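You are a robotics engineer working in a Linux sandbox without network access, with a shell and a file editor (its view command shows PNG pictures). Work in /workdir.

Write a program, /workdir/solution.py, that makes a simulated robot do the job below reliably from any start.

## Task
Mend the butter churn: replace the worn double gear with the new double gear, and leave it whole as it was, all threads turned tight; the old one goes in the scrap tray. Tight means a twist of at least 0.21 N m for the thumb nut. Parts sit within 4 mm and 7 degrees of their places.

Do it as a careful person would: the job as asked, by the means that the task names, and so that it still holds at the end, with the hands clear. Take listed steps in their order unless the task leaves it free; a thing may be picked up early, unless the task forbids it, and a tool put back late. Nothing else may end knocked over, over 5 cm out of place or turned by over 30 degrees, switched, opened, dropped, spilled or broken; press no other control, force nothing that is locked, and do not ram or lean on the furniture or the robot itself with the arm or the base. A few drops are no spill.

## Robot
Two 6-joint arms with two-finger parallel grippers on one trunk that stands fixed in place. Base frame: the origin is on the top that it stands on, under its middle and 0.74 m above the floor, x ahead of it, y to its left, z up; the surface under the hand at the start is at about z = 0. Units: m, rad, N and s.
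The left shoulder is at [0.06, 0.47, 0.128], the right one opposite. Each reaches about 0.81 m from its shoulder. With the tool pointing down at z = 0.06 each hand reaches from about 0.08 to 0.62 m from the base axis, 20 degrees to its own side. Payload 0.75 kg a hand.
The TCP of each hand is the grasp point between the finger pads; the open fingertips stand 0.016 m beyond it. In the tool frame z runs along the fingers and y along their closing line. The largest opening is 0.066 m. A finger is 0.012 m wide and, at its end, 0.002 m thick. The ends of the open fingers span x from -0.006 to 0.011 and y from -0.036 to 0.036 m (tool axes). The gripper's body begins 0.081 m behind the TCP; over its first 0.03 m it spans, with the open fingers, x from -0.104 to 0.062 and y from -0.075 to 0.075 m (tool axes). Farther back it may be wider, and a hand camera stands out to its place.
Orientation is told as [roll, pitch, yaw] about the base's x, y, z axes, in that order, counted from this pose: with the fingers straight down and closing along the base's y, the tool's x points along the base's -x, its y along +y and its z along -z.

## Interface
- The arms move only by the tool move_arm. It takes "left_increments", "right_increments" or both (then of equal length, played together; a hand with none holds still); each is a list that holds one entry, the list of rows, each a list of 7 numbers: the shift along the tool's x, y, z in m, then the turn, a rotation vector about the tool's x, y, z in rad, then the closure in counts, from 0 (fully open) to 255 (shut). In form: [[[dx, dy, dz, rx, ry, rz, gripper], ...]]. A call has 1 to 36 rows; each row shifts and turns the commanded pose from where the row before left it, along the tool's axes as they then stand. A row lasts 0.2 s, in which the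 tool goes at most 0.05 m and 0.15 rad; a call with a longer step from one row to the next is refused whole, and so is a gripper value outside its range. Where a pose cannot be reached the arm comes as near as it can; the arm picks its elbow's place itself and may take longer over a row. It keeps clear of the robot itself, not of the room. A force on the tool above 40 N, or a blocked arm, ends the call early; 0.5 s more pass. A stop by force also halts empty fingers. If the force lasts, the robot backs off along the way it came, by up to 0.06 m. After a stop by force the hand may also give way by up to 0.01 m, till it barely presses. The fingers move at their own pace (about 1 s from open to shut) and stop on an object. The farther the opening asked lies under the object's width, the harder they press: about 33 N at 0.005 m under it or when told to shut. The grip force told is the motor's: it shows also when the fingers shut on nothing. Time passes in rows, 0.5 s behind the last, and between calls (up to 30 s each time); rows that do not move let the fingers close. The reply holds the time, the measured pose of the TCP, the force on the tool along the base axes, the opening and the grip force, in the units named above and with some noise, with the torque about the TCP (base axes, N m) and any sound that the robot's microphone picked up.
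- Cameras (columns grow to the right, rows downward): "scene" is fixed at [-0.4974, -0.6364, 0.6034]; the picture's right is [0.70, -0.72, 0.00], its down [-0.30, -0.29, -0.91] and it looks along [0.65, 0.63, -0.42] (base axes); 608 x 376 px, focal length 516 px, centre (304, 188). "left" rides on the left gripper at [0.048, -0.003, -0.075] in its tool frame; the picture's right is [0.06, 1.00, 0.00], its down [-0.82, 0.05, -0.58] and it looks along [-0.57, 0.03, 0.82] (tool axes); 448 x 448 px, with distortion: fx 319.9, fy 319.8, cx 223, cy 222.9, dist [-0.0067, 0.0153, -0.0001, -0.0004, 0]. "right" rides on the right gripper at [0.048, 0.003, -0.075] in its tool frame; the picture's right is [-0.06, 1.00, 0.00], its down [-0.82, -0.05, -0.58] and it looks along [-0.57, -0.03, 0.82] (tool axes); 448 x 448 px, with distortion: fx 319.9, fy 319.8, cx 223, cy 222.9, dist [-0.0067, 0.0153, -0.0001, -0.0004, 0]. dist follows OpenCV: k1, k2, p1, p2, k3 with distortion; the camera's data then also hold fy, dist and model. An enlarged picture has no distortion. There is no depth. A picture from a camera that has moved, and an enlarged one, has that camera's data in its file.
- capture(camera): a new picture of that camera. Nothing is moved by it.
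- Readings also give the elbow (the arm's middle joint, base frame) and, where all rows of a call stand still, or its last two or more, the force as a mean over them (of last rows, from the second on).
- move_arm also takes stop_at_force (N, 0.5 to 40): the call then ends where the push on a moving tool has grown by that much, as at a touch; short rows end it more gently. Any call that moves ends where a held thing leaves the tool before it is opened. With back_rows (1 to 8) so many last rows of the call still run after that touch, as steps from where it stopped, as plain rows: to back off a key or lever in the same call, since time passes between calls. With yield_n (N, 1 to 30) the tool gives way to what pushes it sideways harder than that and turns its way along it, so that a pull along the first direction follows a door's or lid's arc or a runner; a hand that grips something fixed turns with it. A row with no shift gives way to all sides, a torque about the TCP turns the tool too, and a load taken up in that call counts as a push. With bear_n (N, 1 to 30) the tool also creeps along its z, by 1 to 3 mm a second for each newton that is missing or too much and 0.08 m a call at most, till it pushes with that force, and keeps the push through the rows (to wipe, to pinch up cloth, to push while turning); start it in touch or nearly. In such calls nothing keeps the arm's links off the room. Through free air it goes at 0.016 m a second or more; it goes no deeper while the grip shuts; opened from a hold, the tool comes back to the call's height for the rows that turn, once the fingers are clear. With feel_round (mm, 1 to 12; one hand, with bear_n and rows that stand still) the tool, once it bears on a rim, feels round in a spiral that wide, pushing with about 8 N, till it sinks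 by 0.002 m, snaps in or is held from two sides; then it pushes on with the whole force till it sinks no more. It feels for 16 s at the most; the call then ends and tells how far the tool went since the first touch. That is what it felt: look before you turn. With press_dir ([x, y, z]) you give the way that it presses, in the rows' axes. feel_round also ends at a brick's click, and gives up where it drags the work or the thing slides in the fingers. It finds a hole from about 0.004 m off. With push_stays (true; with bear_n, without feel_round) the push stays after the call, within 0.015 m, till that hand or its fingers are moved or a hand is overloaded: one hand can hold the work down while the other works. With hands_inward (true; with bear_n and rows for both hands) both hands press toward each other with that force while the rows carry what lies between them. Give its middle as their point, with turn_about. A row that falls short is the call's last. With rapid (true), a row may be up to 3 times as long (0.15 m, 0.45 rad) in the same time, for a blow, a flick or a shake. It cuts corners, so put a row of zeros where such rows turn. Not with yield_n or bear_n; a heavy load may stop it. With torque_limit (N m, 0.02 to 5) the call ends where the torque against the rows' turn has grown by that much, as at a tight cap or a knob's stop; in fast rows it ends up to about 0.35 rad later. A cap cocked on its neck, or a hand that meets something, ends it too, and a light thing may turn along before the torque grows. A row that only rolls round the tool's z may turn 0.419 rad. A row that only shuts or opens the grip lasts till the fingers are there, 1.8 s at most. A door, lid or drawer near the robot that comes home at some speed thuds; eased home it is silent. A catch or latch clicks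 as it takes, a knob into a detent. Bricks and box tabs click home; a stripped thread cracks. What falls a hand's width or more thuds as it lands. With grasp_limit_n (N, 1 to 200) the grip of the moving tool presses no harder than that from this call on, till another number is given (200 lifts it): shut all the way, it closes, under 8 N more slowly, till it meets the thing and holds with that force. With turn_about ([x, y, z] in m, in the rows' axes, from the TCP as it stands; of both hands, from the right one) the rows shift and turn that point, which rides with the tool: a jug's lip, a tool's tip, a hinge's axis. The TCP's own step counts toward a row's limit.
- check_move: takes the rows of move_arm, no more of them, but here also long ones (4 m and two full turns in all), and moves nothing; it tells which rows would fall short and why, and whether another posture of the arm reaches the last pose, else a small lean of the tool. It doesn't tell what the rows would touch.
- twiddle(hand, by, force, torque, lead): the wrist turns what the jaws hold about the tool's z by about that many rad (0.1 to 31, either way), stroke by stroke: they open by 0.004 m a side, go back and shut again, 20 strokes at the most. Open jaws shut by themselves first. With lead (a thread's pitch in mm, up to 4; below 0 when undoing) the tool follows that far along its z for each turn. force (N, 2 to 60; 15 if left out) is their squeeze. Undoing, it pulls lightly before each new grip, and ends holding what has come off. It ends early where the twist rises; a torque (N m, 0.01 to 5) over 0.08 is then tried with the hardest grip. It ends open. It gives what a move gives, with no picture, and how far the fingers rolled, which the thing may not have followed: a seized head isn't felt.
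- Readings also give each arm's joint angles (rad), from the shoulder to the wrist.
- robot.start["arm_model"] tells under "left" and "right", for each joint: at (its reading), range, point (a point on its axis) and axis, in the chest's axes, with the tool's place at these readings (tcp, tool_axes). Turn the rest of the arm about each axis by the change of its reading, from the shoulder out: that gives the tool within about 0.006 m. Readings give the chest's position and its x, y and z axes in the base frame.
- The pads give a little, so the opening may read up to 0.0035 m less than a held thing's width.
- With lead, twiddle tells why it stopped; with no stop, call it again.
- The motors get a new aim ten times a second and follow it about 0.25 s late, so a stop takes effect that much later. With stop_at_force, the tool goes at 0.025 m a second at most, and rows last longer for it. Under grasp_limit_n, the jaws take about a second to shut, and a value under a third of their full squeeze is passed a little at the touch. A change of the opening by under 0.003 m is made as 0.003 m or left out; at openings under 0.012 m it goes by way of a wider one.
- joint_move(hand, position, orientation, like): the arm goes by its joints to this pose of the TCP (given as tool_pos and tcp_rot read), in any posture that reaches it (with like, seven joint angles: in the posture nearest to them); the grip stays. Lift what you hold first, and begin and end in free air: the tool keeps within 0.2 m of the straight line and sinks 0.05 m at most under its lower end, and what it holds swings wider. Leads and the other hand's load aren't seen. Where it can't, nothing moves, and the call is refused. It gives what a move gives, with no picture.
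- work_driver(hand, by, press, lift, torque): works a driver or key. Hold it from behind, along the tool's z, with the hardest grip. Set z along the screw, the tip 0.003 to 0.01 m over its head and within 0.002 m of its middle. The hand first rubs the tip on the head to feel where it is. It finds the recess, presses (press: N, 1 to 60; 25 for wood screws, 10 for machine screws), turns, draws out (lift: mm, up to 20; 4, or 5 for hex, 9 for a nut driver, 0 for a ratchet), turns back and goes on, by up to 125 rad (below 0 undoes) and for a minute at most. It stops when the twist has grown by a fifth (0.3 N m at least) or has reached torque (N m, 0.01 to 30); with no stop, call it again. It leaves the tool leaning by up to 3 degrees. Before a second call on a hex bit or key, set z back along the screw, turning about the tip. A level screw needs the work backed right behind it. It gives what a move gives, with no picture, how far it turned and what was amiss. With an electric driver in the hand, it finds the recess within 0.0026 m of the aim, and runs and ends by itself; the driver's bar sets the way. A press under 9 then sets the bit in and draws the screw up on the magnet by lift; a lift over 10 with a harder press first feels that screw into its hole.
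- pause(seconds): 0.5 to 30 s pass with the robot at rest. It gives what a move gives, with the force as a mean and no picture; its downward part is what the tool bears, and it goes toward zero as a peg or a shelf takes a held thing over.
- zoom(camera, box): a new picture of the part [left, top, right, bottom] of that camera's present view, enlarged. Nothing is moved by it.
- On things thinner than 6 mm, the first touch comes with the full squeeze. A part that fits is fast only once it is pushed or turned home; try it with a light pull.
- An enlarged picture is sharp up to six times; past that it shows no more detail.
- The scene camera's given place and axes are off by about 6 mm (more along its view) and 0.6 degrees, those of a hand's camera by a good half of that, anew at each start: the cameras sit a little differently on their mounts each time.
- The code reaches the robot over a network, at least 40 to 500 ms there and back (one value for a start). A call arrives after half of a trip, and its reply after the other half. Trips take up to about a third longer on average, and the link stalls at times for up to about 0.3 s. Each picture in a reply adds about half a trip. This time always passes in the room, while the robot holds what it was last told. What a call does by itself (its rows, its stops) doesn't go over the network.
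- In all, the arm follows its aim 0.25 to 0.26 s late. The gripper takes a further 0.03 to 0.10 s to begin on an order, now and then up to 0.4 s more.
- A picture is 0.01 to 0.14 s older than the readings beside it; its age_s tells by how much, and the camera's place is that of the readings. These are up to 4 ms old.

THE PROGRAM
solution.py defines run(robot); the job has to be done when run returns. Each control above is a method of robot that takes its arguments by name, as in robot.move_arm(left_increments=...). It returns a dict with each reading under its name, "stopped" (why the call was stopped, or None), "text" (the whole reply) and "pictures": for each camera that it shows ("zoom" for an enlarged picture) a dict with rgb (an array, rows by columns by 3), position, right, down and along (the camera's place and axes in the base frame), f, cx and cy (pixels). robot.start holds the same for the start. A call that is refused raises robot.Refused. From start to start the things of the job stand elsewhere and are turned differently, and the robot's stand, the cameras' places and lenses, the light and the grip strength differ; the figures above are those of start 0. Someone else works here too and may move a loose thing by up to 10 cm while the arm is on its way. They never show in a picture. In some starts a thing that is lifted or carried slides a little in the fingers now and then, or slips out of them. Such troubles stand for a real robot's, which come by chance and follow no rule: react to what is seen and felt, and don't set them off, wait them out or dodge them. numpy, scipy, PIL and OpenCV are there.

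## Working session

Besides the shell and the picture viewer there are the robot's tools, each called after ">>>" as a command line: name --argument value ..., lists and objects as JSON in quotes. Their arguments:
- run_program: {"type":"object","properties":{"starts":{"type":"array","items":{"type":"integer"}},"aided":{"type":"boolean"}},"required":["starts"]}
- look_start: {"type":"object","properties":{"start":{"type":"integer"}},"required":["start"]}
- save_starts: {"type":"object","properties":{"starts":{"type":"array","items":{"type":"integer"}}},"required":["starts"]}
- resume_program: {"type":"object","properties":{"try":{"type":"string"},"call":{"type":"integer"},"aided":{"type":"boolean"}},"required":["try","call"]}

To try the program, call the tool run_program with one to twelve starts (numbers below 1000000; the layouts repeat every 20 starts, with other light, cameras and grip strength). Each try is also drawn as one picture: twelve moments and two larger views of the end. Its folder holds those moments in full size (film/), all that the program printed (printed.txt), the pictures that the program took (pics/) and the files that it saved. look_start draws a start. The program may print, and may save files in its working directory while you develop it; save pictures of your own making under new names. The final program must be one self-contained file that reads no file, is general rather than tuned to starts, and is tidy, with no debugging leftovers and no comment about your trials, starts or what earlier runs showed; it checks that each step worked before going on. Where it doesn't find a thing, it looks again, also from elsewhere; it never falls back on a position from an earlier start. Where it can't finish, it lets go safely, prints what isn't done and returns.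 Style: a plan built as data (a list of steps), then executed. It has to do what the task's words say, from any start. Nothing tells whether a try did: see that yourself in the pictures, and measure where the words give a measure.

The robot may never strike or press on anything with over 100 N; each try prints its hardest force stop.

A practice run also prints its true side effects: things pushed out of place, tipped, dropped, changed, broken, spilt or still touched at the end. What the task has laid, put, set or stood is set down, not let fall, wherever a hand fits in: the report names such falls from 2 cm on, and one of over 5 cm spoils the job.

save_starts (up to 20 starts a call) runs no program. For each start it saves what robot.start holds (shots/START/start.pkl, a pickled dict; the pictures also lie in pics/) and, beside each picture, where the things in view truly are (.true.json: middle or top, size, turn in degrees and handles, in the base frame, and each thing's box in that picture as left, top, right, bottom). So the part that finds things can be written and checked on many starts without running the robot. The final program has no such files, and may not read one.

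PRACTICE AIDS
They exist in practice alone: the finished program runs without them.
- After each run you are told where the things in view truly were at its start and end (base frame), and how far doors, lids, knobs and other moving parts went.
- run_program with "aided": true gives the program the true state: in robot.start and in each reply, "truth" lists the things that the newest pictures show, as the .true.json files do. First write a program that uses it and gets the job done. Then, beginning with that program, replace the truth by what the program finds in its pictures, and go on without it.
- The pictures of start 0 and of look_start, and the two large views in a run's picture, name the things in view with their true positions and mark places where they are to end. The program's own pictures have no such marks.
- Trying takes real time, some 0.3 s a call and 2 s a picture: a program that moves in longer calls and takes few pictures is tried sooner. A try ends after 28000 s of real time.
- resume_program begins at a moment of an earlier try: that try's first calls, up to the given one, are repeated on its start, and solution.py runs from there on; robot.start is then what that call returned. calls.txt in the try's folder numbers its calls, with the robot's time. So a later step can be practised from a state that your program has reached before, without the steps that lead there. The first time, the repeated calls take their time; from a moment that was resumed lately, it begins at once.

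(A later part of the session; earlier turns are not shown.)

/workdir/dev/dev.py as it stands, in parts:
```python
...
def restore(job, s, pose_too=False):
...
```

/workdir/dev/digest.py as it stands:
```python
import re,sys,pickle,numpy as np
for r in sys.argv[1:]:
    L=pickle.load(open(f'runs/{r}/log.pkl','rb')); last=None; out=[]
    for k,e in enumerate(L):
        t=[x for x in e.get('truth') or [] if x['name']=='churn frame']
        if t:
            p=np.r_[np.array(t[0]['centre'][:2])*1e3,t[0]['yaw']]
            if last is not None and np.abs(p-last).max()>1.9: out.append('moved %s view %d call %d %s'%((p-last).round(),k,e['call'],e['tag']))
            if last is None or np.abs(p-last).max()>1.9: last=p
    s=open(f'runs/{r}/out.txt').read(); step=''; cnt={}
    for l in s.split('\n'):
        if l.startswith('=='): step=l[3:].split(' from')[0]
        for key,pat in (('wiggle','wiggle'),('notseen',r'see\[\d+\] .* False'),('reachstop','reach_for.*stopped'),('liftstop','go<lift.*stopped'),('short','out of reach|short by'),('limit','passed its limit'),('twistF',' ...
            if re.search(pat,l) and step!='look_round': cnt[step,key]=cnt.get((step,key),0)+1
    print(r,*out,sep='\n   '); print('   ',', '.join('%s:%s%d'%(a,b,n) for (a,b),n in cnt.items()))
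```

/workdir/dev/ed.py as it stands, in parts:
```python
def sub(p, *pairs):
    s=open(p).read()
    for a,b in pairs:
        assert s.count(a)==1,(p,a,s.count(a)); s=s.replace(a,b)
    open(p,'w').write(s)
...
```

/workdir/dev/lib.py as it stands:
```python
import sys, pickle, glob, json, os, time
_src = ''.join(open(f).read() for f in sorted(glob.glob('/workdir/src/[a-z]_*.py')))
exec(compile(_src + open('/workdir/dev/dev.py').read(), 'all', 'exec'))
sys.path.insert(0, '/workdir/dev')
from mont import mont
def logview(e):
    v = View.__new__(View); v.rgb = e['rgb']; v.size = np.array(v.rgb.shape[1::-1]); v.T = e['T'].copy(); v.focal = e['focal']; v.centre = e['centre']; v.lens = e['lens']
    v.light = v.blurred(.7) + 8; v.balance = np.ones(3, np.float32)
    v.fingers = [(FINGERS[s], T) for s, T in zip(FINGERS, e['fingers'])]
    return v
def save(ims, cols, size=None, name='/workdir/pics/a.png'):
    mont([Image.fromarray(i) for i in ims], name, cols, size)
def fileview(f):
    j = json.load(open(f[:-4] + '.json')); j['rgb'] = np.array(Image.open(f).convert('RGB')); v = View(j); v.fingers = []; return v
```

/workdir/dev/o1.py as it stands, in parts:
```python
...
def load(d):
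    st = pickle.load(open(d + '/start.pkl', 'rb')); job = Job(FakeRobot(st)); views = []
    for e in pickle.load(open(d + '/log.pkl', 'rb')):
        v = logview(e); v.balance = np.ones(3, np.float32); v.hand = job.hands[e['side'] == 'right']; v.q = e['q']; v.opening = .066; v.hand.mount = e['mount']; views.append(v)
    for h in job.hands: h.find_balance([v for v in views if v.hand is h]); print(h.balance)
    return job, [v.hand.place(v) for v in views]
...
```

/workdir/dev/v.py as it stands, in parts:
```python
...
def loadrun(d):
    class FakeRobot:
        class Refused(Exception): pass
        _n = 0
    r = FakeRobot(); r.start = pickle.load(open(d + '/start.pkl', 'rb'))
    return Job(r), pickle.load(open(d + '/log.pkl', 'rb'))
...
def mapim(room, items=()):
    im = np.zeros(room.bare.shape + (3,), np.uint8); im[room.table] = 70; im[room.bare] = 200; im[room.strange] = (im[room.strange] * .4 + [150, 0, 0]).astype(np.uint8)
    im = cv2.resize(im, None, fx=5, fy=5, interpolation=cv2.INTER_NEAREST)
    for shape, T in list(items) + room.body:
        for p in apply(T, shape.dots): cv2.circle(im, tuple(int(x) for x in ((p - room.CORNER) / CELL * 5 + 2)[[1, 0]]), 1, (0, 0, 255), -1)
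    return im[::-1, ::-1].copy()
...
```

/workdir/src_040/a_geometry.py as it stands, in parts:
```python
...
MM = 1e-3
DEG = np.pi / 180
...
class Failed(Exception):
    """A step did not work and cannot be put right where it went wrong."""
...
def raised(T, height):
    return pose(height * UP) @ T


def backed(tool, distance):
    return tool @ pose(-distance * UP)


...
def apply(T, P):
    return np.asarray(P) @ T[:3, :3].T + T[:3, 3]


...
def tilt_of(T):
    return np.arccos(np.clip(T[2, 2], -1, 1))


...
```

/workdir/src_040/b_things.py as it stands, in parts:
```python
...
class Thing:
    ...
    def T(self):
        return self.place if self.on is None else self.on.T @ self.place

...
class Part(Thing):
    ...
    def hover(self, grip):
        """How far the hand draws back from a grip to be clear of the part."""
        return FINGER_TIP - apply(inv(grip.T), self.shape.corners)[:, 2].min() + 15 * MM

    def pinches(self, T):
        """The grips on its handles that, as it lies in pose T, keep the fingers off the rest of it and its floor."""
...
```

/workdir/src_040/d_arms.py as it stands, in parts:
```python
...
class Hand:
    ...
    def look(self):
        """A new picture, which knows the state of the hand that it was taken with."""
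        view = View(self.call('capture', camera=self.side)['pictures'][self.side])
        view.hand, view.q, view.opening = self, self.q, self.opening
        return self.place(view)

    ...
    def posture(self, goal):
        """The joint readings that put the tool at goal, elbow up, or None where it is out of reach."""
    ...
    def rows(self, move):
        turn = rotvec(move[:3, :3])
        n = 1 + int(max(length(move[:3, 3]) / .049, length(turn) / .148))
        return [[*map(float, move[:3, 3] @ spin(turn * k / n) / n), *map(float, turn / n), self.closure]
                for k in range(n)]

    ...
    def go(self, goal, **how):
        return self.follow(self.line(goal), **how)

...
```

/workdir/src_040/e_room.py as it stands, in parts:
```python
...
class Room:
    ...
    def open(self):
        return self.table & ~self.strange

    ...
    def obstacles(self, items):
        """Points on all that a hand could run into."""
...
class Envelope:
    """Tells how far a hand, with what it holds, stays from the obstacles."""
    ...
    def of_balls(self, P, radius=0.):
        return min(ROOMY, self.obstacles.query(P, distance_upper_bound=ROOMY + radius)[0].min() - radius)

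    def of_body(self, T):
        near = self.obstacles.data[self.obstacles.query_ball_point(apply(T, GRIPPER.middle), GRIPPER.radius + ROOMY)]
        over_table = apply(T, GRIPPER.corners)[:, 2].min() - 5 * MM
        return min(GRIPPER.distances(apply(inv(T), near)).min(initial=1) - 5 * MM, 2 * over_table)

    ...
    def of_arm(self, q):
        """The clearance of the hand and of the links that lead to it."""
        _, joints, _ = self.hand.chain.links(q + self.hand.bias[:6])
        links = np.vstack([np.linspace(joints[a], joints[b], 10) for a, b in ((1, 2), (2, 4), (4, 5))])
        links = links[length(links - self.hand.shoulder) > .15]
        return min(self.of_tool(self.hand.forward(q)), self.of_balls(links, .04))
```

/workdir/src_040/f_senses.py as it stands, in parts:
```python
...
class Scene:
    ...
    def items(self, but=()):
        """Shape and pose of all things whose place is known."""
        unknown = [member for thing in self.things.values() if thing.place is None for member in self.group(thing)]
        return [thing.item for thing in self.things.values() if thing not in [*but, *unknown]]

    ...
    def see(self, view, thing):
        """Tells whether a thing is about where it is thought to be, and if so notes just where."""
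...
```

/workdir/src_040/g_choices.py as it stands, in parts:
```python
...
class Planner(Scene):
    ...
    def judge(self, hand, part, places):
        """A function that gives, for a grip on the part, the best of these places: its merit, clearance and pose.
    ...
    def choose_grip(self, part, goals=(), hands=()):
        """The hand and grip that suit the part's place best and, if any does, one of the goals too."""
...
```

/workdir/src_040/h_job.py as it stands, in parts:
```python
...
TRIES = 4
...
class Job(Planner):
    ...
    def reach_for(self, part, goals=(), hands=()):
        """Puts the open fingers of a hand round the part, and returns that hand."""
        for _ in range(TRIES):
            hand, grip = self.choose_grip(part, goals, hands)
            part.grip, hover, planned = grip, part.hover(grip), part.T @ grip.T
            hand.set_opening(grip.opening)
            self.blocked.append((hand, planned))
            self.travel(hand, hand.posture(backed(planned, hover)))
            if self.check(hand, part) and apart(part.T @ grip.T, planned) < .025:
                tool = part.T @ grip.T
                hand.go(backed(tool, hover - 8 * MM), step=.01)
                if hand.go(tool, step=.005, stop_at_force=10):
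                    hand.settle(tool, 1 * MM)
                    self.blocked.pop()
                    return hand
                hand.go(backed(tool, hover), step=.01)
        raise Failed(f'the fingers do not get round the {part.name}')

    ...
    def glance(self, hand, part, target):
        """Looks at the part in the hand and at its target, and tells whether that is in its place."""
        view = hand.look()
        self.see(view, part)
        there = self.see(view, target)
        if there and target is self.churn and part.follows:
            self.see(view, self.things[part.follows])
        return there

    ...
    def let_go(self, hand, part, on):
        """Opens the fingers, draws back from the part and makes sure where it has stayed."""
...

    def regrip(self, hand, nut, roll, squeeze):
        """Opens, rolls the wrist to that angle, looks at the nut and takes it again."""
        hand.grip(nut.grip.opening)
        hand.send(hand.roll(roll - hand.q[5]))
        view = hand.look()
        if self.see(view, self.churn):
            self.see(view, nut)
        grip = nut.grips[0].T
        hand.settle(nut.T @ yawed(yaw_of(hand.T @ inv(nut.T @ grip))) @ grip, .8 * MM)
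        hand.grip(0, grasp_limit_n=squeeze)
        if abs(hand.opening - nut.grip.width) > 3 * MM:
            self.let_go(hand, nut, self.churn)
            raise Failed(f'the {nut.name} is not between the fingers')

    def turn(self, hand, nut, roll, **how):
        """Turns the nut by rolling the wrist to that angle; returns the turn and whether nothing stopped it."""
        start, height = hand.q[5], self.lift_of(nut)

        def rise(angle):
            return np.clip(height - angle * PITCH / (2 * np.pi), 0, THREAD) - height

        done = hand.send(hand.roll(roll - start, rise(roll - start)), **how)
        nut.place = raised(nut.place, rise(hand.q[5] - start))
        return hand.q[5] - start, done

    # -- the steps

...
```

```bash
cd /workdir; for r in 126 127 128 129; do echo "#### $r"; grep -E '^(==|DROP|FOUND|GIVEN|PINCH|DOWN|[a-z]|   done)' runs/041_start$r/out.txt | grep -v -E 'forced|bias|look_round|reserve_room|FOUND (scrap|new)' | uniq | cut -c1-110; done; python3 dev/digest.py 041_start127
```

```text
#### 126
   done True real 156 cpu 28
   done True real 0 cpu 0
== lay_aside cap from call 51
DROP cap from [ 240. -236.  256.] call 61
FOUND cap views 25:27 at [ 271. -240.   15.] tilt 54 None truth off [-38.   3.  15.] tilt 0
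lay_aside cap: the right hand was stopped on its way
FOUND cap views 31:33 at [ 263. -256.   27.] tilt 141 None truth off [-30.  19.   3.] tilt 0
PINCH cap right lean 42 width 21.1 call 92
lay_aside cap: the right hand was stopped on its way
FOUND cap views 42:44 at [ 240. -236.   29.] tilt 1 None truth off [-7. -1.  1.] tilt 0
PINCH cap right lean 39 width 21.1 call 128
DOWN cap right at [  60. -140.    0.] tilt 0 lean 39 call 134
   done True real 352 cpu 53
== lay_aside crank from call 139
DROP crank from [ 210. -160.  264.] call 149
FOUND crank views 48:55 at [ 327. -216.   20.] tilt 0 None truth off [-7. -3.  1.] tilt 0
lay_aside crank: the crank is out of reach
   done False real 184 cpu 65
GIVEN UP ('lay_aside', 'crank')
#### 127
   done True real 153 cpu 29
   done True real 0 cpu 0
== lay_aside cap from call 51
DROP cap from [ 151. -158.  224.] call 65
FOUND cap views 25:27 at [ 152. -157.  210.] tilt 1 churn truth off [ 3. -2.  1.] tilt 0
   done True real 88 cpu 5
== lay_aside crank from call 84
DROP crank from [  41. -271.   90.] call 94
FOUND crank views 31:33 at [  35. -239.   11.] tilt 88 None truth off [ 2. -2.  1.] tilt 90
PINCH crank right lean 10 width 16.0 call 104
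DOWN crank right at [ -21. -262.   14.] tilt 80 lean 10 call 108
FOUND crank views 35:37 at [  -1. -260.   17.] tilt 94 None truth off [ 3. -1. -5.] tilt 90
PINCH crank right lean 4 width 17.5 call 128
DOWN crank right at [ -18. -261.    9.] tilt 54 lean 40 call 132
FOUND crank views 40:42 at [  12. -255.   17.] tilt 93 None truth off [ 4.  0. -5.] tilt 90
PINCH crank right lean 3 width 17.5 call 144
DOWN crank right at [ -17. -261.    9.] tilt 53 lean 40 call 148
FOUND crank views 44:46 at [  15. -253.   11.] tilt 90 None truth off [ 2. -2.  1.] tilt 90
PINCH crank right lean 0 width 17.5 call 160
DOWN crank right at [ -17. -260.    9.] tilt 50 lean 40 call 164
FOUND crank views 48:50 at [  15. -253.   11.] tilt 90 None truth off [ 3. -2.  1.] tilt 90
PINCH crank right lean 0 width 17.5 call 177
DOWN crank right at [ -17. -260.    9.] tilt 50 lean 40 call 181
FOUND crank views 52:54 at [  14. -253.   10.] tilt 90 None truth off [ 3. -2.  2.] tilt 90
PINCH crank right lean 1 width 17.5 call 193
DOWN crank right at [208.  48.   7.] tilt 40 lean 49 call 197
FOUND crank views 56:58 at [235.  37.  11.] tilt 88 None truth off [ 1. -2.  1.] tilt 90
PINCH crank left lean 1 width 16.0 call 212
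DOWN crank left at [111. 261.  12.] tilt 80 lean 9 call 216
FOUND crank views 60:62 at [120. 282.  11.] tilt 90 None truth off [ 1. -2.  1.] tilt 90
PINCH crank left lean 34 width 17.5 call 229
DOWN crank left at [158. 284.   3.] tilt 10 lean 50 call 234
lay_aside crank: the crank does not stand free
   done True real 717 cpu 193
== lay_aside collar from call 239
DROP collar from [ 155. -156.  220.] call 251
FOUND collar views 66:68 at [ 153. -156.  181.] tilt 1 churn truth off [ 2. -3.  2.] tilt 0
   done True real 104 cpu 5
== unscrew first nut from call 271
DROP first nut from [195. -94. 234.] call 347
FOUND first nut views 80:85 at [192. -40.   3.] tilt 4 None truth off [ 3. -1.  5.] tilt 0
PINCH first nut right lean 18 width 28.6 call 364
DOWN first nut right at [ 260. -460.    0.] tilt 0 lean 19 call 369
   done True real 553 cpu 16
== unscrew second nut from call 374
DROP second nut from [ 106. -214.  230.] call 443
FOUND second nut views 97:99 at [ 107. -214.  192.] tilt 1 churn truth off [ 3. -2.  1.] tilt 0
FOUND churn views 103:105 at [ 138. -153.   96.] tilt 0 None truth none
unscrew second nut: the second nut does not come away
FOUND second nut views 106:111 at [  76. -297.    5.] tilt 0 None truth off [ 3. -3.  3.] tilt 0
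unscrew second nut: move_arm was refused: row 1 steps farther than a row can; nothing moved
   done True real 610 cpu 21
== lay_aside bridge from call 496
FOUND churn views 114:118 at [ 189. -177.   96.] tilt 0 None truth none
DROP bridge from [ 181. -177.  239.] call 516
FOUND bridge views 119:123 at [  70. -187.   15.] tilt 76 None truth off [ 2. -2.  0.] tilt 75
PINCH bridge right lean 10 width 19.5 call 529
DOWN bridge right at [ -28. -259.    5.] tilt 25 lean 40 call 533
FOUND bridge views 125:127 at [ -13. -261.   14.] tilt 75 None truth off [ 3. -1.  1.] tilt 75
PINCH bridge right lean 21 width 19.5 call 546
DOWN bridge right at [ -25. -259.    3.] tilt 15 lean 40 call 550
FOUND bridge views 129:131 at [ -28. -258.   17.] tilt 1 None truth off [ 3. -2.  1.] tilt 0
   done True real 343 cpu 88
== lay_aside crank gear from call 558
DROP crank gear from [  50. -200.   87.] call 568
FOUND crank gear views 132:134 at [  50. -201.   28.] tilt 0 None truth off [ 2. -2.  1.] tilt 0
   done True real 61 cpu 9
== scrap worn gear from call 573
DROP worn gear from [ 155. -178.  206.] call 584
FOUND worn gear views 135:137 at [ 157. -177.  153.] tilt 0 churn truth off [ 2. -2. -0.] tilt 0
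time cap
#### 128
   done True real 175 cpu 28
   done True real 0 cpu 0
== lay_aside cap from call 53
DROP cap from [183. -12. 231.] call 63
FOUND cap views 25:27 at [182. -11. 210.] tilt 1 churn truth off [-1.  4.  1.] tilt 0
   done True real 94 cpu 6
== lay_aside crank from call 81
DROP crank from [187.  -7. 256.] call 94
FOUND crank views 31:33 at [190.  -1. 215.] tilt 17 None truth off [-2.  4.  2.] tilt 19
PINCH crank left lean 10 width 17.5 call 108
DOWN crank left at [197. 297.   0.] tilt 0 lean 14 call 112
   done True real 158 cpu 31
== lay_aside collar from call 117
DROP collar from [ 180. -242.  145.] call 127
FOUND collar views 37:39 at [ 184. -250.    4.] tilt 1 None truth off [-1.  3.  1.] tilt 0
   done True real 46 cpu 5
== unscrew first nut from call 132
DROP first nut from [144.  63. 236.] call 206
unscrew first nut: the first nut is not to be found
   done False real 732 cpu 59
GIVEN UP ('unscrew', 'first nut')
#### 129
   done True real 151 cpu 27
   done True real 0 cpu 0
== lay_aside cap from call 51
DROP cap from [ 138. -147.  255.] call 61
FOUND cap views 25:27 at [ 139. -148.   30.] tilt 1 None truth off [-6. -1.  0.] tilt 0
PINCH cap right lean 40 width 21.1 call 73
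DOWN cap right at [120. -60.   0.] tilt 0 lean 40 call 77
   done True real 117 cpu 9
== lay_aside crank from call 82
DROP crank from [ -21. -290.  151.] call 91
lay_aside crank: the crank is not to be found
   done False real 699 cpu 209
GIVEN UP ('lay_aside', 'crank')
041_start127
   moved [-2.  0.  1.] view 90 call 389 unscrew second nut
   moved [-8. -3.  8.] view 101 call 461 unscrew second nut
   moved [-4.  7. -4.] view 102 call 470 unscrew second nut
   moved [ 51. -24.  32.] view 112 call 493 unscrew second nut
    lay_aside crank:notseen13, lay_aside crank:short1, unscrew second nut:notseen4, lay_aside bridge:notseen5, lay_aside crank gear:notseen2
```

```bash
cd /workdir; sed -n '/FOUND second nut views 97/,/FOUND churn views 114/p' runs/041_start127/out.txt | sed 's/  */ /g; s/\[ /[/g; s/ \]/]/g; s/stopped in row \([0-9]*\) ([a-z]* hand): the force on the tool changed.*/STOP\1/; s/<unscrew//' | grep -v -E 'settle|picture_of' | cut -c1-190; python3 dev/v.py runs/041_start127 4 400 99:103 110:114
```

```text
FOUND second nut views 97:99 at [107. -214. 192.] tilt 1 churn truth off [3. -2. 1.] tilt 0
 r #449 t1085 travel<reach_for p [108.92 -213.87 230.55] r-0.17 miss [1.41 -0. 0.4 0.1 -0.27 -0.02] F [0.6 1.4 1.5] Mz 0.01 w43.0 
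 see[99] churn True 0.79/820 change [0.05 -0.12 -0.15 -0.13 0.08 -0.07] tilt 0.3 z -0.2
 see[99] second nut True 0.92/140 change [-0.17 0.34 0.1 0.52 0.2 -0.06] place [-0.13 -0.12 6.2 -0.37 0.25 126.64]
 r #451 t1086 go<reach_for p [107.72 -214.17 222.22] r-0.17 miss [0.16 -0.31 -0.07 -0.16 -0.04 -0.03] F [0.1 1.1 0.9] Mz -0.01 w43.0 
 r #452 t1088 go<reach_for p [107.57 -214.55 205.71] r-0.17 miss [0.11 -0.63 -1.08 -0.04 -0.05 -0.05] F [0.1 1.8 1.6] Mz 0.02 w43.0 
 r #453 t1088 grip<regrip p [107.57 -214.65 205.61] r-0.17 miss F [0.3 0.3 1.] Mz -0.03 w43.0 
 r #454 t1090 regrip p [106.92 -214.3 204.63] r2.85 miss F [0.1 -1. -0.4] Mz 0.04 w43.0 
 see[100] churn True 0.77/514 change [-0.78 -0.05 0.92 0.58 -0.05 0.44] tilt 0.3 z 0.7
 see[100] second nut True 0.88/160 change [0.04 -0.1 0.19 0.04 0.02 0.17] place [-0.08 -0.03 6.39 -0.38 0.31 126.81]
 r #457 t1093 grip<regrip p [107.18 -214.83 207.89] r2.84 miss F [0. 3.4 0.9] Mz 0.01 w28.3 
 r #458 t1095 turn p [92.32 -216.32 210.58] r0.31 miss F [-0.4 0.1 -0.5] Mz 0.05 w0.0 stopped in row 7 (right hand): the held thing left the tool; the commanded pose is now the measured one
 r #459 t1097 grip<regrip p [77.86 -213.7 214.48] r0.31 miss F [-10.9 1. 6.6] Mz 0.00 w41.2 
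 r #460 t1099 regrip p [93.19 -212.04 212.93] r2.82 miss F [2.7 7.4 -2.7] Mz 0.17 w43.5 
 see[101] churn False 0.32/230 0.38/311 change [0. 0. 0. 0. 0. 0.] tilt 0.3 z 0.7
 r #465 t1104 grip<regrip p [105.49 -214.33 207.52] r2.79 miss F [-1. 2.4 -1.2] Mz 0.00 w26.0 
 r #466 t1107 turn p [107.73 -212.89 213.69] r-2.81 miss F [0.5 1.3 0.5] Mz 0.00 w0.0 heard: thud | stopped in row 14 (right hand): the held thing left the tool; the commanded pose is now th
 r #467 t1108 grip<lift p [107.34 -212.8 213.69] r-2.82 miss F [-0.5 -0.4 -0.4] Mz 0.01 w0.0 
 r #468 t1109 grip<let_go<lift p [107.83 -212.99 213.69] r-2.81 miss F [0. 0.2 0.4] Mz 0.03 w42.6 
 r #469 t1110 go<let_go<lift p [107.96 -213.81 230.89] r-2.81 miss [0.09 -0.28 -0.91 -0.27 0.02 -0.19] F [-0.6 0.5 -0.9] Mz 0.00 w42.6 
 see[102] churn False 0.29/112 0.52/296 change [0. 0. 0. 0. 0. 0.] tilt 0.3 z 0.7
 recognise[103] churn [149.88 -156.61 0.] 0.60/454 0.66/739 0.78/840 [137.87 -153.84 0.11] yaw -123.4 tilt 0.1 
 recognise[103] churn [140.28 -163.71 0.] 0.61/460 0.65/731 0.78/843 [137.87 -153.83 0.04] yaw -123.4 tilt 0.1 
 recognise[104] churn [137.84 -153.64 0.] 0.65/504 0.67/863 0.83/941 [138.49 -153.41 0.02] yaw -123.5 tilt 0.4 
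 recognise[104] churn [143.38 -162.04 0.] 0.65/507 0.67/863 0.83/951 [138.46 -153.39 -0.02] yaw -123.5 tilt 0.4 
FOUND churn views 103:105 at [138. -153. 96.] tilt 0 None truth none
unscrew second nut: the second nut does not come away
 r #475 t1131 travel<reach_for p [97.49 -217.06 230.28] r-0.18 miss [-0.22 -3.5 -0.47 -0.44 -0.44 -0.05] F [1.1 2. 0.9] Mz 0.00 w42.6 
 see[105] churn True 0.72/739 0.58/733 change [0.71 -0.06 -0.35 0.16 0.01 -0.11] tilt 0.4 z -0.3
 see[105] second nut False 0.30/45 0.10/52 change [0. 0. 0. 0. 0. 0.] place [-0.08 -0.03 7. -0.38 0.31 126.81]
 see[106] churn True 0.76/989 change [-0.27 -0.01 -0.01 0.14 0.08 0.23] tilt 0.4 z -0.3
 recognise[106] second nut [98.29 -213.63 181.24] 0.11/43 0.13/70 0.07/64 0.26/55 [102.52 -188.4 192.93] yaw -116.3 tilt 106.0 0
 see[107] churn True 0.74/893 0.67/890 change [0.05 -0.22 -0.02 -0.26 0.42 -0.37] tilt 0.2 z -0.4
 recognise[107] second nut [98.28 -213.6 177.67] 0.14/58 0.15/86 0.08/64 0.17/77 [88.26 -206.7 184.27] yaw -158.2 tilt 26.0 0
 see[108] churn True 0.82/719 change [-0.87 0.79 0.04 0.35 -0.45 0.42] tilt 0.5 z -0.3
 see[109] churn True 0.70/270 0.68/264 change [1.35 -2.42 2.18 0.31 -0.54 -0.47] tilt 1.1 z 1.9
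 recognise[109] second nut [82.32 -296.54 0.] 0.98/96 0.35/34 0.57/83 [76.12 -297.42 -2.95] yaw -0.1 tilt 0.4 1
 recognise[109] second nut [82.3 -304.73 0.] 0.98/96 0.37/43 0.56/82 [76.12 -297.41 -2.97] yaw -0.3 tilt 0.4 1
 see[110] churn True 0.70/217 0.69/209 change [-0.65 1.37 -2.19 -1.08 0.77 1.26] tilt 0.4 z -0.3
 recognise[110] second nut [76.07 -297.43 0.] 0.95/92 0.36/46 0.34/73 [76.37 -297.53 -2.81] yaw -0.0 tilt 0.4 1
FOUND second nut views 106:111 at [76. -297. 5.] tilt 0 None truth off [3. -3. 3.] tilt 0
 r #487 t1159 travel<reach_for p [75.78 -296.53 43.88] r-0.57 miss [-0.02 0.97 0.86 -0.09 -0.16 -0.02] F [0.9 0.7 2.1] Mz -0.01 w42.6 
 see[111] second nut True 0.92/142 change [0.81 -0.78 1.58 -0.3 -0. -0.03] tilt 0.4 z -1.4
 r #489 t1160 go<reach_for p [76.94 -297.3 36.71] r-0.59 miss [0.28 0.78 0.1 0.36 0.13 -0.07] F [-0.6 -0.3 1.1] Mz 0.00 w42.6 
 r #490 t1162 go<reach_for p [76.77 -297.91 22.02] r-0.59 miss [0.01 0.21 0.92 0.07 0.17 0.08] F [1.1 1. 1.3] Mz -0.05 w42.6 
 r #491 t1162 grip<regrip p [76.78 -298.12 21.72] r-0.59 miss F [-0.2 0.5 1.7] Mz -0.02 w42.6 
 r #492 t1164 regrip p [75.66 -299.07 20.48] r2.43 miss F [0.7 0.1 0.] Mz -0.02 w42.6 
 see[112] churn False 0.06/4 0.00/0 change [0. 0. 0. 0. 0. 0.] tilt 0.4 z -0.3
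 r #495 t1167 grip<regrip p [76.66 -297.72 20.74] r2.40 miss F [0.6 -0.1 0.4] Mz 0.01 w28.8 
 LOST #496 [76.66 -297.72 20.74] 0.0288 []
unscrew second nut: move_arm was refused: row 1 steps farther than a row can; nothing moved
 done True real 610 cpu 21
== lay_aside bridge from call 496
 r #497 t1174 travel<reach_for<take p [141.1 -151.33 212.14] r0.34 miss [1.61 -0.27 3.48 0.45 -0.15 -0.34] F [-0.7 0. 1.1] Mz 0.00 w48.7 
 see[113] churn False 0.11/135 0.06/161 change [0. 0. 0. 0. 0. 0.] tilt 0.4 z -0.3
 recognise[114] churn [137.95 -154.35 0.] 0.24/169 0.34/340 0.35/356 [192.89 -161.77 -27.04] yaw -90.2 tilt 6.8 
 recognise[116] churn [177.14 -167.9 0.] 0.75/432 0.68/723 0.79/889 [189.42 -177.14 -0.08] yaw -90.8 tilt 0.1 
 recognise[116] churn [187.35 -189.2 0.] 0.75/434 0.68/725 0.79/891 [189.41 -177.12 -0.09] yaw -90.8 tilt 0.1 
 recognise[117] churn [189.77 -177.25 0.] 0.60/494 0.71/846 0.87/938 [189.48 -176.84 0.03] yaw -90.8 tilt 0.2 
 recognise[117] churn [195.86 -189.63 0.] 0.60/494 0.71/848 0.87/940 [189.46 -176.83 0.09] yaw -90.8 tilt 0.2 
FOUND churn views 114:118 at [189. -177. 96.] tilt 0 None truth none
```

View /workdir/pics/a.png

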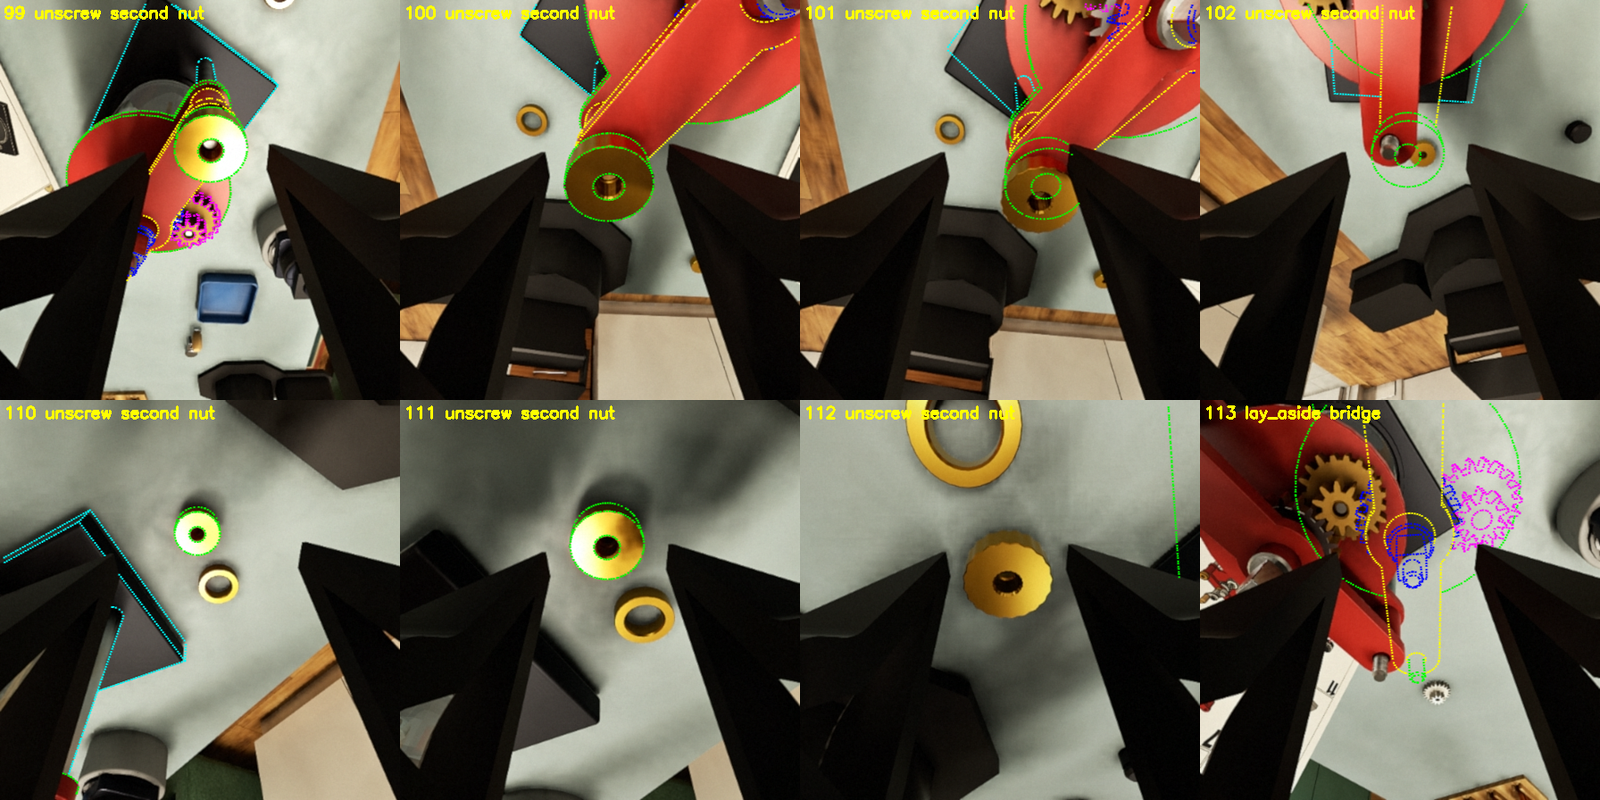

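```bash
cd /workdir; python3 - <<'EOF'
exec(open('dev/ed.py').read())
sub('src/h_job.py',
("""        for _ in range(TRIES):
            hand, grip = self.choose_grip(part, goals, hands)
""","""        on = part.on
        for _ in range(TRIES):
            if part.on is not on:
                raise Failed(f'the {part.name} is not where it was')
            hand, grip = self.choose_grip(part, goals, hands)
"""),
("""        view = hand.look()
        if self.see(view, self.churn):
            self.see(view, nut)
        grip = nut.grips[0].T
""","""        view = hand.look()
        if not (self.see(view, self.churn) and self.see(view, nut)):
            self.leave(hand, nut, 'is not to be seen on its stud')
        grip = nut.grips[0].T
"""),
("""        if abs(hand.opening - nut.grip.width) > 3 * MM:
            self.let_go(hand, nut, self.churn)
            raise Failed(f'the {nut.name} is not between the fingers')
""","""        if abs(hand.opening - nut.grip.width) > 3 * MM:
            self.leave(hand, nut, 'is not between the fingers')
"""),
("""        nut.place = raised(nut.place, rise(hand.q[5] - start))
""","""        nut.place = raised(nut.place, rise(hand.q[5] - start))
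        if hand.opening < nut.grip.width / 2:
            self.leave(hand, nut, 'slipped out of the fingers')
"""),
("""                    self.let_go(hand, nut, self.churn)
                    raise Failed(f'the {name} does not turn')
""","""                    self.leave(hand, nut, 'does not turn')
"""),
("""    def regrip(self, hand, nut, roll, squeeze):
""","""    def leave(self, hand, nut, trouble):
        \"\"\"Breaks off the work on a nut. Fingers that have shut on nothing stay shut till they are clear.\"\"\"
        if hand.opening > nut.grip.width / 2:
            hand.grip(nut.grip.opening)
        hand.go(backed(hand.T, nut.hover(nut.grip)), step=.01)
        raise Failed(f'the {nut.name} {trouble}')

    def regrip(self, hand, nut, roll, squeeze):
"""))
EOF
ls runs/041_start126/state*; python3 dev/v.py runs/041_start126 3 500 52:55; cat > dev/t27.py <<'EOF'
exec(open('/workdir/dev/v.py').read().split("if __name__")[0])
job,L=loadrun(sys.argv[1]); restore(job,pickle.load(open(sorted(glob.glob(sys.argv[1]+'/state_*'))[-1],'rb')),True); part=job.things[sys.argv[2]]
obst=job.room.obstacles(job.items([part])); rows=[]
for grip in [*part.grips,*part.pinches(part.T)]:
    for hand in job.hands:
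        tool=part.T@grip.T; env=Envelope(hand,obst,grip.opening); q=hand.posture(tool)
        if q is not None: rows.append((round(env.of_arm(q)*1e3),round(env.of_body(tool)*1e3),round(env.of_balls(apply(tool,env.dots))*1e3),hand.side,grip.proper,round(grip.width*1e3),round(180-tilt_of(tool)/DEG),round(q[5],1),round(job.judge(hand,part,[part.T])(grip)[1]*1e3,1)))
for r in sorted(rows)[::-1][:12]: print(r)
Image.fromarray(mapim(job.room,job.items())).save('pics/b.png')
EOF
OMP_NUM_THREADS=1 python3 dev/t27.py runs/041_start126 crank
```

```text
runs/041_start126/state_0001.pkl
runs/041_start126/state_0051.pkl
runs/041_start126/state_0062.pkl
runs/041_start126/state_0079.pkl
runs/041_start126/state_0080.pkl
runs/041_start126/state_0081.pkl
runs/041_start126/state_0082.pkl
runs/041_start126/state_0107.pkl
runs/041_start126/state_0119.pkl
runs/041_start126/state_0139.pkl
runs/041_start126/state_0150.pkl
runs/041_start126/state_0164.pkl
(-6, -6, 5, 'right', False, 18, 10, np.float64(2.1), -inf)
(-7, -7, 20, 'right', False, 18, 10, np.float64(1.1), -inf)
(-7, -7, 16, 'right', False, 18, 10, np.float64(-2.1), -inf)
(-7, -7, 5, 'right', False, 18, 10, np.float64(0.5), -inf)
(-8, -8, 13, 'right', False, 18, 10, np.float64(-2.4), -inf)
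(-8, -8, 7, 'right', False, 18, 10, np.float64(-1.9), -inf)
(-8, -8, 5, 'right', False, 18, 10, np.float64(1.9), -inf)
(-8, -8, 5, 'right', False, 18, 10, np.float64(-2.6), -inf)
(-9, -9, 7, 'right', False, 18, 10, np.float64(0.8), -inf)
(-9, -9, 5, 'right', False, 18, 40, np.float64(-0.4), -inf)
(-9, -9, 5, 'left', False, 18, 40, np.float64(-2.4), -inf)
(-10, -10, 12, 'right', False, 18, 10, np.float64(1.6), -inf)
```

View /workdir/pics/a.png

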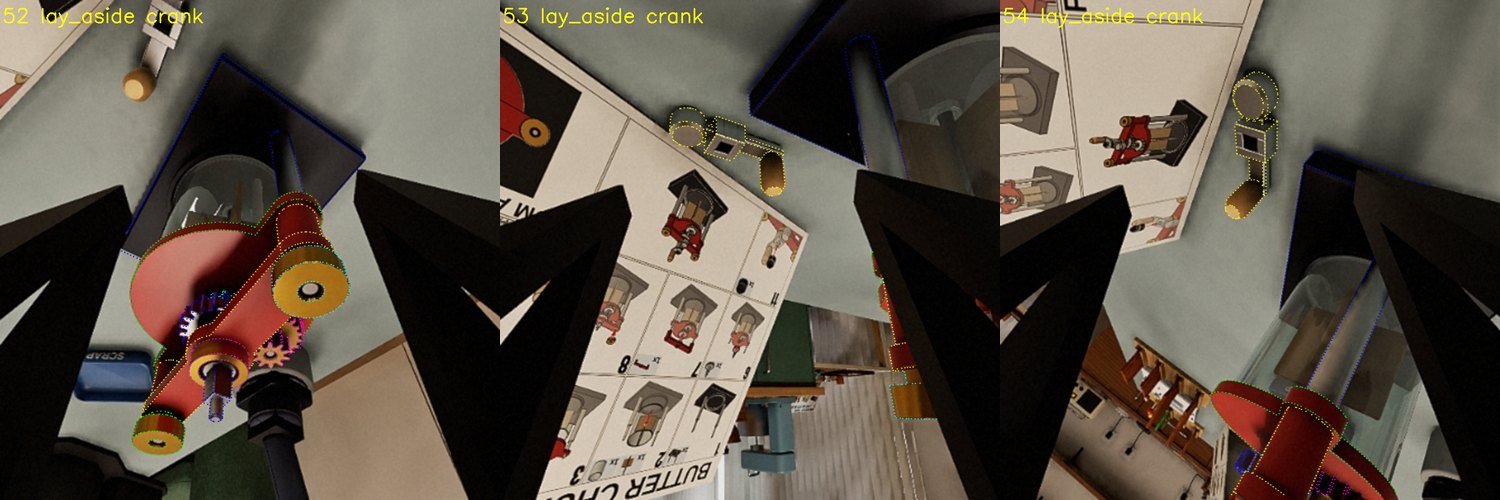

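```bash
cd /workdir && ls && wc -l src/*.py && diff -r src src_040 | head -100
```

```text
dev
pics
runs
shots
solution.py
src
src_024
src_025
src_026
src_034
src_037
src_038
src_039
src_040
start0
   247 src/a_geometry.py
   245 src/b_things.py
   274 src/c_vision.py
   367 src/d_arms.py
   103 src/e_room.py
   348 src/f_senses.py
   136 src/g_choices.py
   347 src/h_job.py
    50 src/i_plan.py
  2117 total
diff -r src/h_job.py src_040/h_job.py
19d18
<         on = part.on
21,22d19
<             if part.on is not on:
<                 raise Failed(f'the {part.name} is not where it was')
212,218d208
<     def leave(self, hand, nut, trouble):
<         """Breaks off the work on a nut. Fingers that have shut on nothing stay shut till they are clear."""
<         if hand.opening > nut.grip.width / 2:
<             hand.grip(nut.grip.opening)
<         hand.go(backed(hand.T, nut.hover(nut.grip)), step=.01)
<         raise Failed(f'the {nut.name} {trouble}')
< 
224,225c214,215
<         if not (self.see(view, self.churn) and self.see(view, nut)):
<             self.leave(hand, nut, 'is not to be seen on its stud')
---
>         if self.see(view, self.churn):
>             self.see(view, nut)
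230c220,221
<             self.leave(hand, nut, 'is not between the fingers')
---
>             self.let_go(hand, nut, self.churn)
>             raise Failed(f'the {nut.name} is not between the fingers')
241,242d231
<         if hand.opening < nut.grip.width / 2:
<             self.leave(hand, nut, 'slipped out of the fingers')
274c263,264
<                     self.leave(hand, nut, 'does not turn')
---
>                     self.let_go(hand, nut, self.churn)
>                     raise Failed(f'the {name} does not turn')
```

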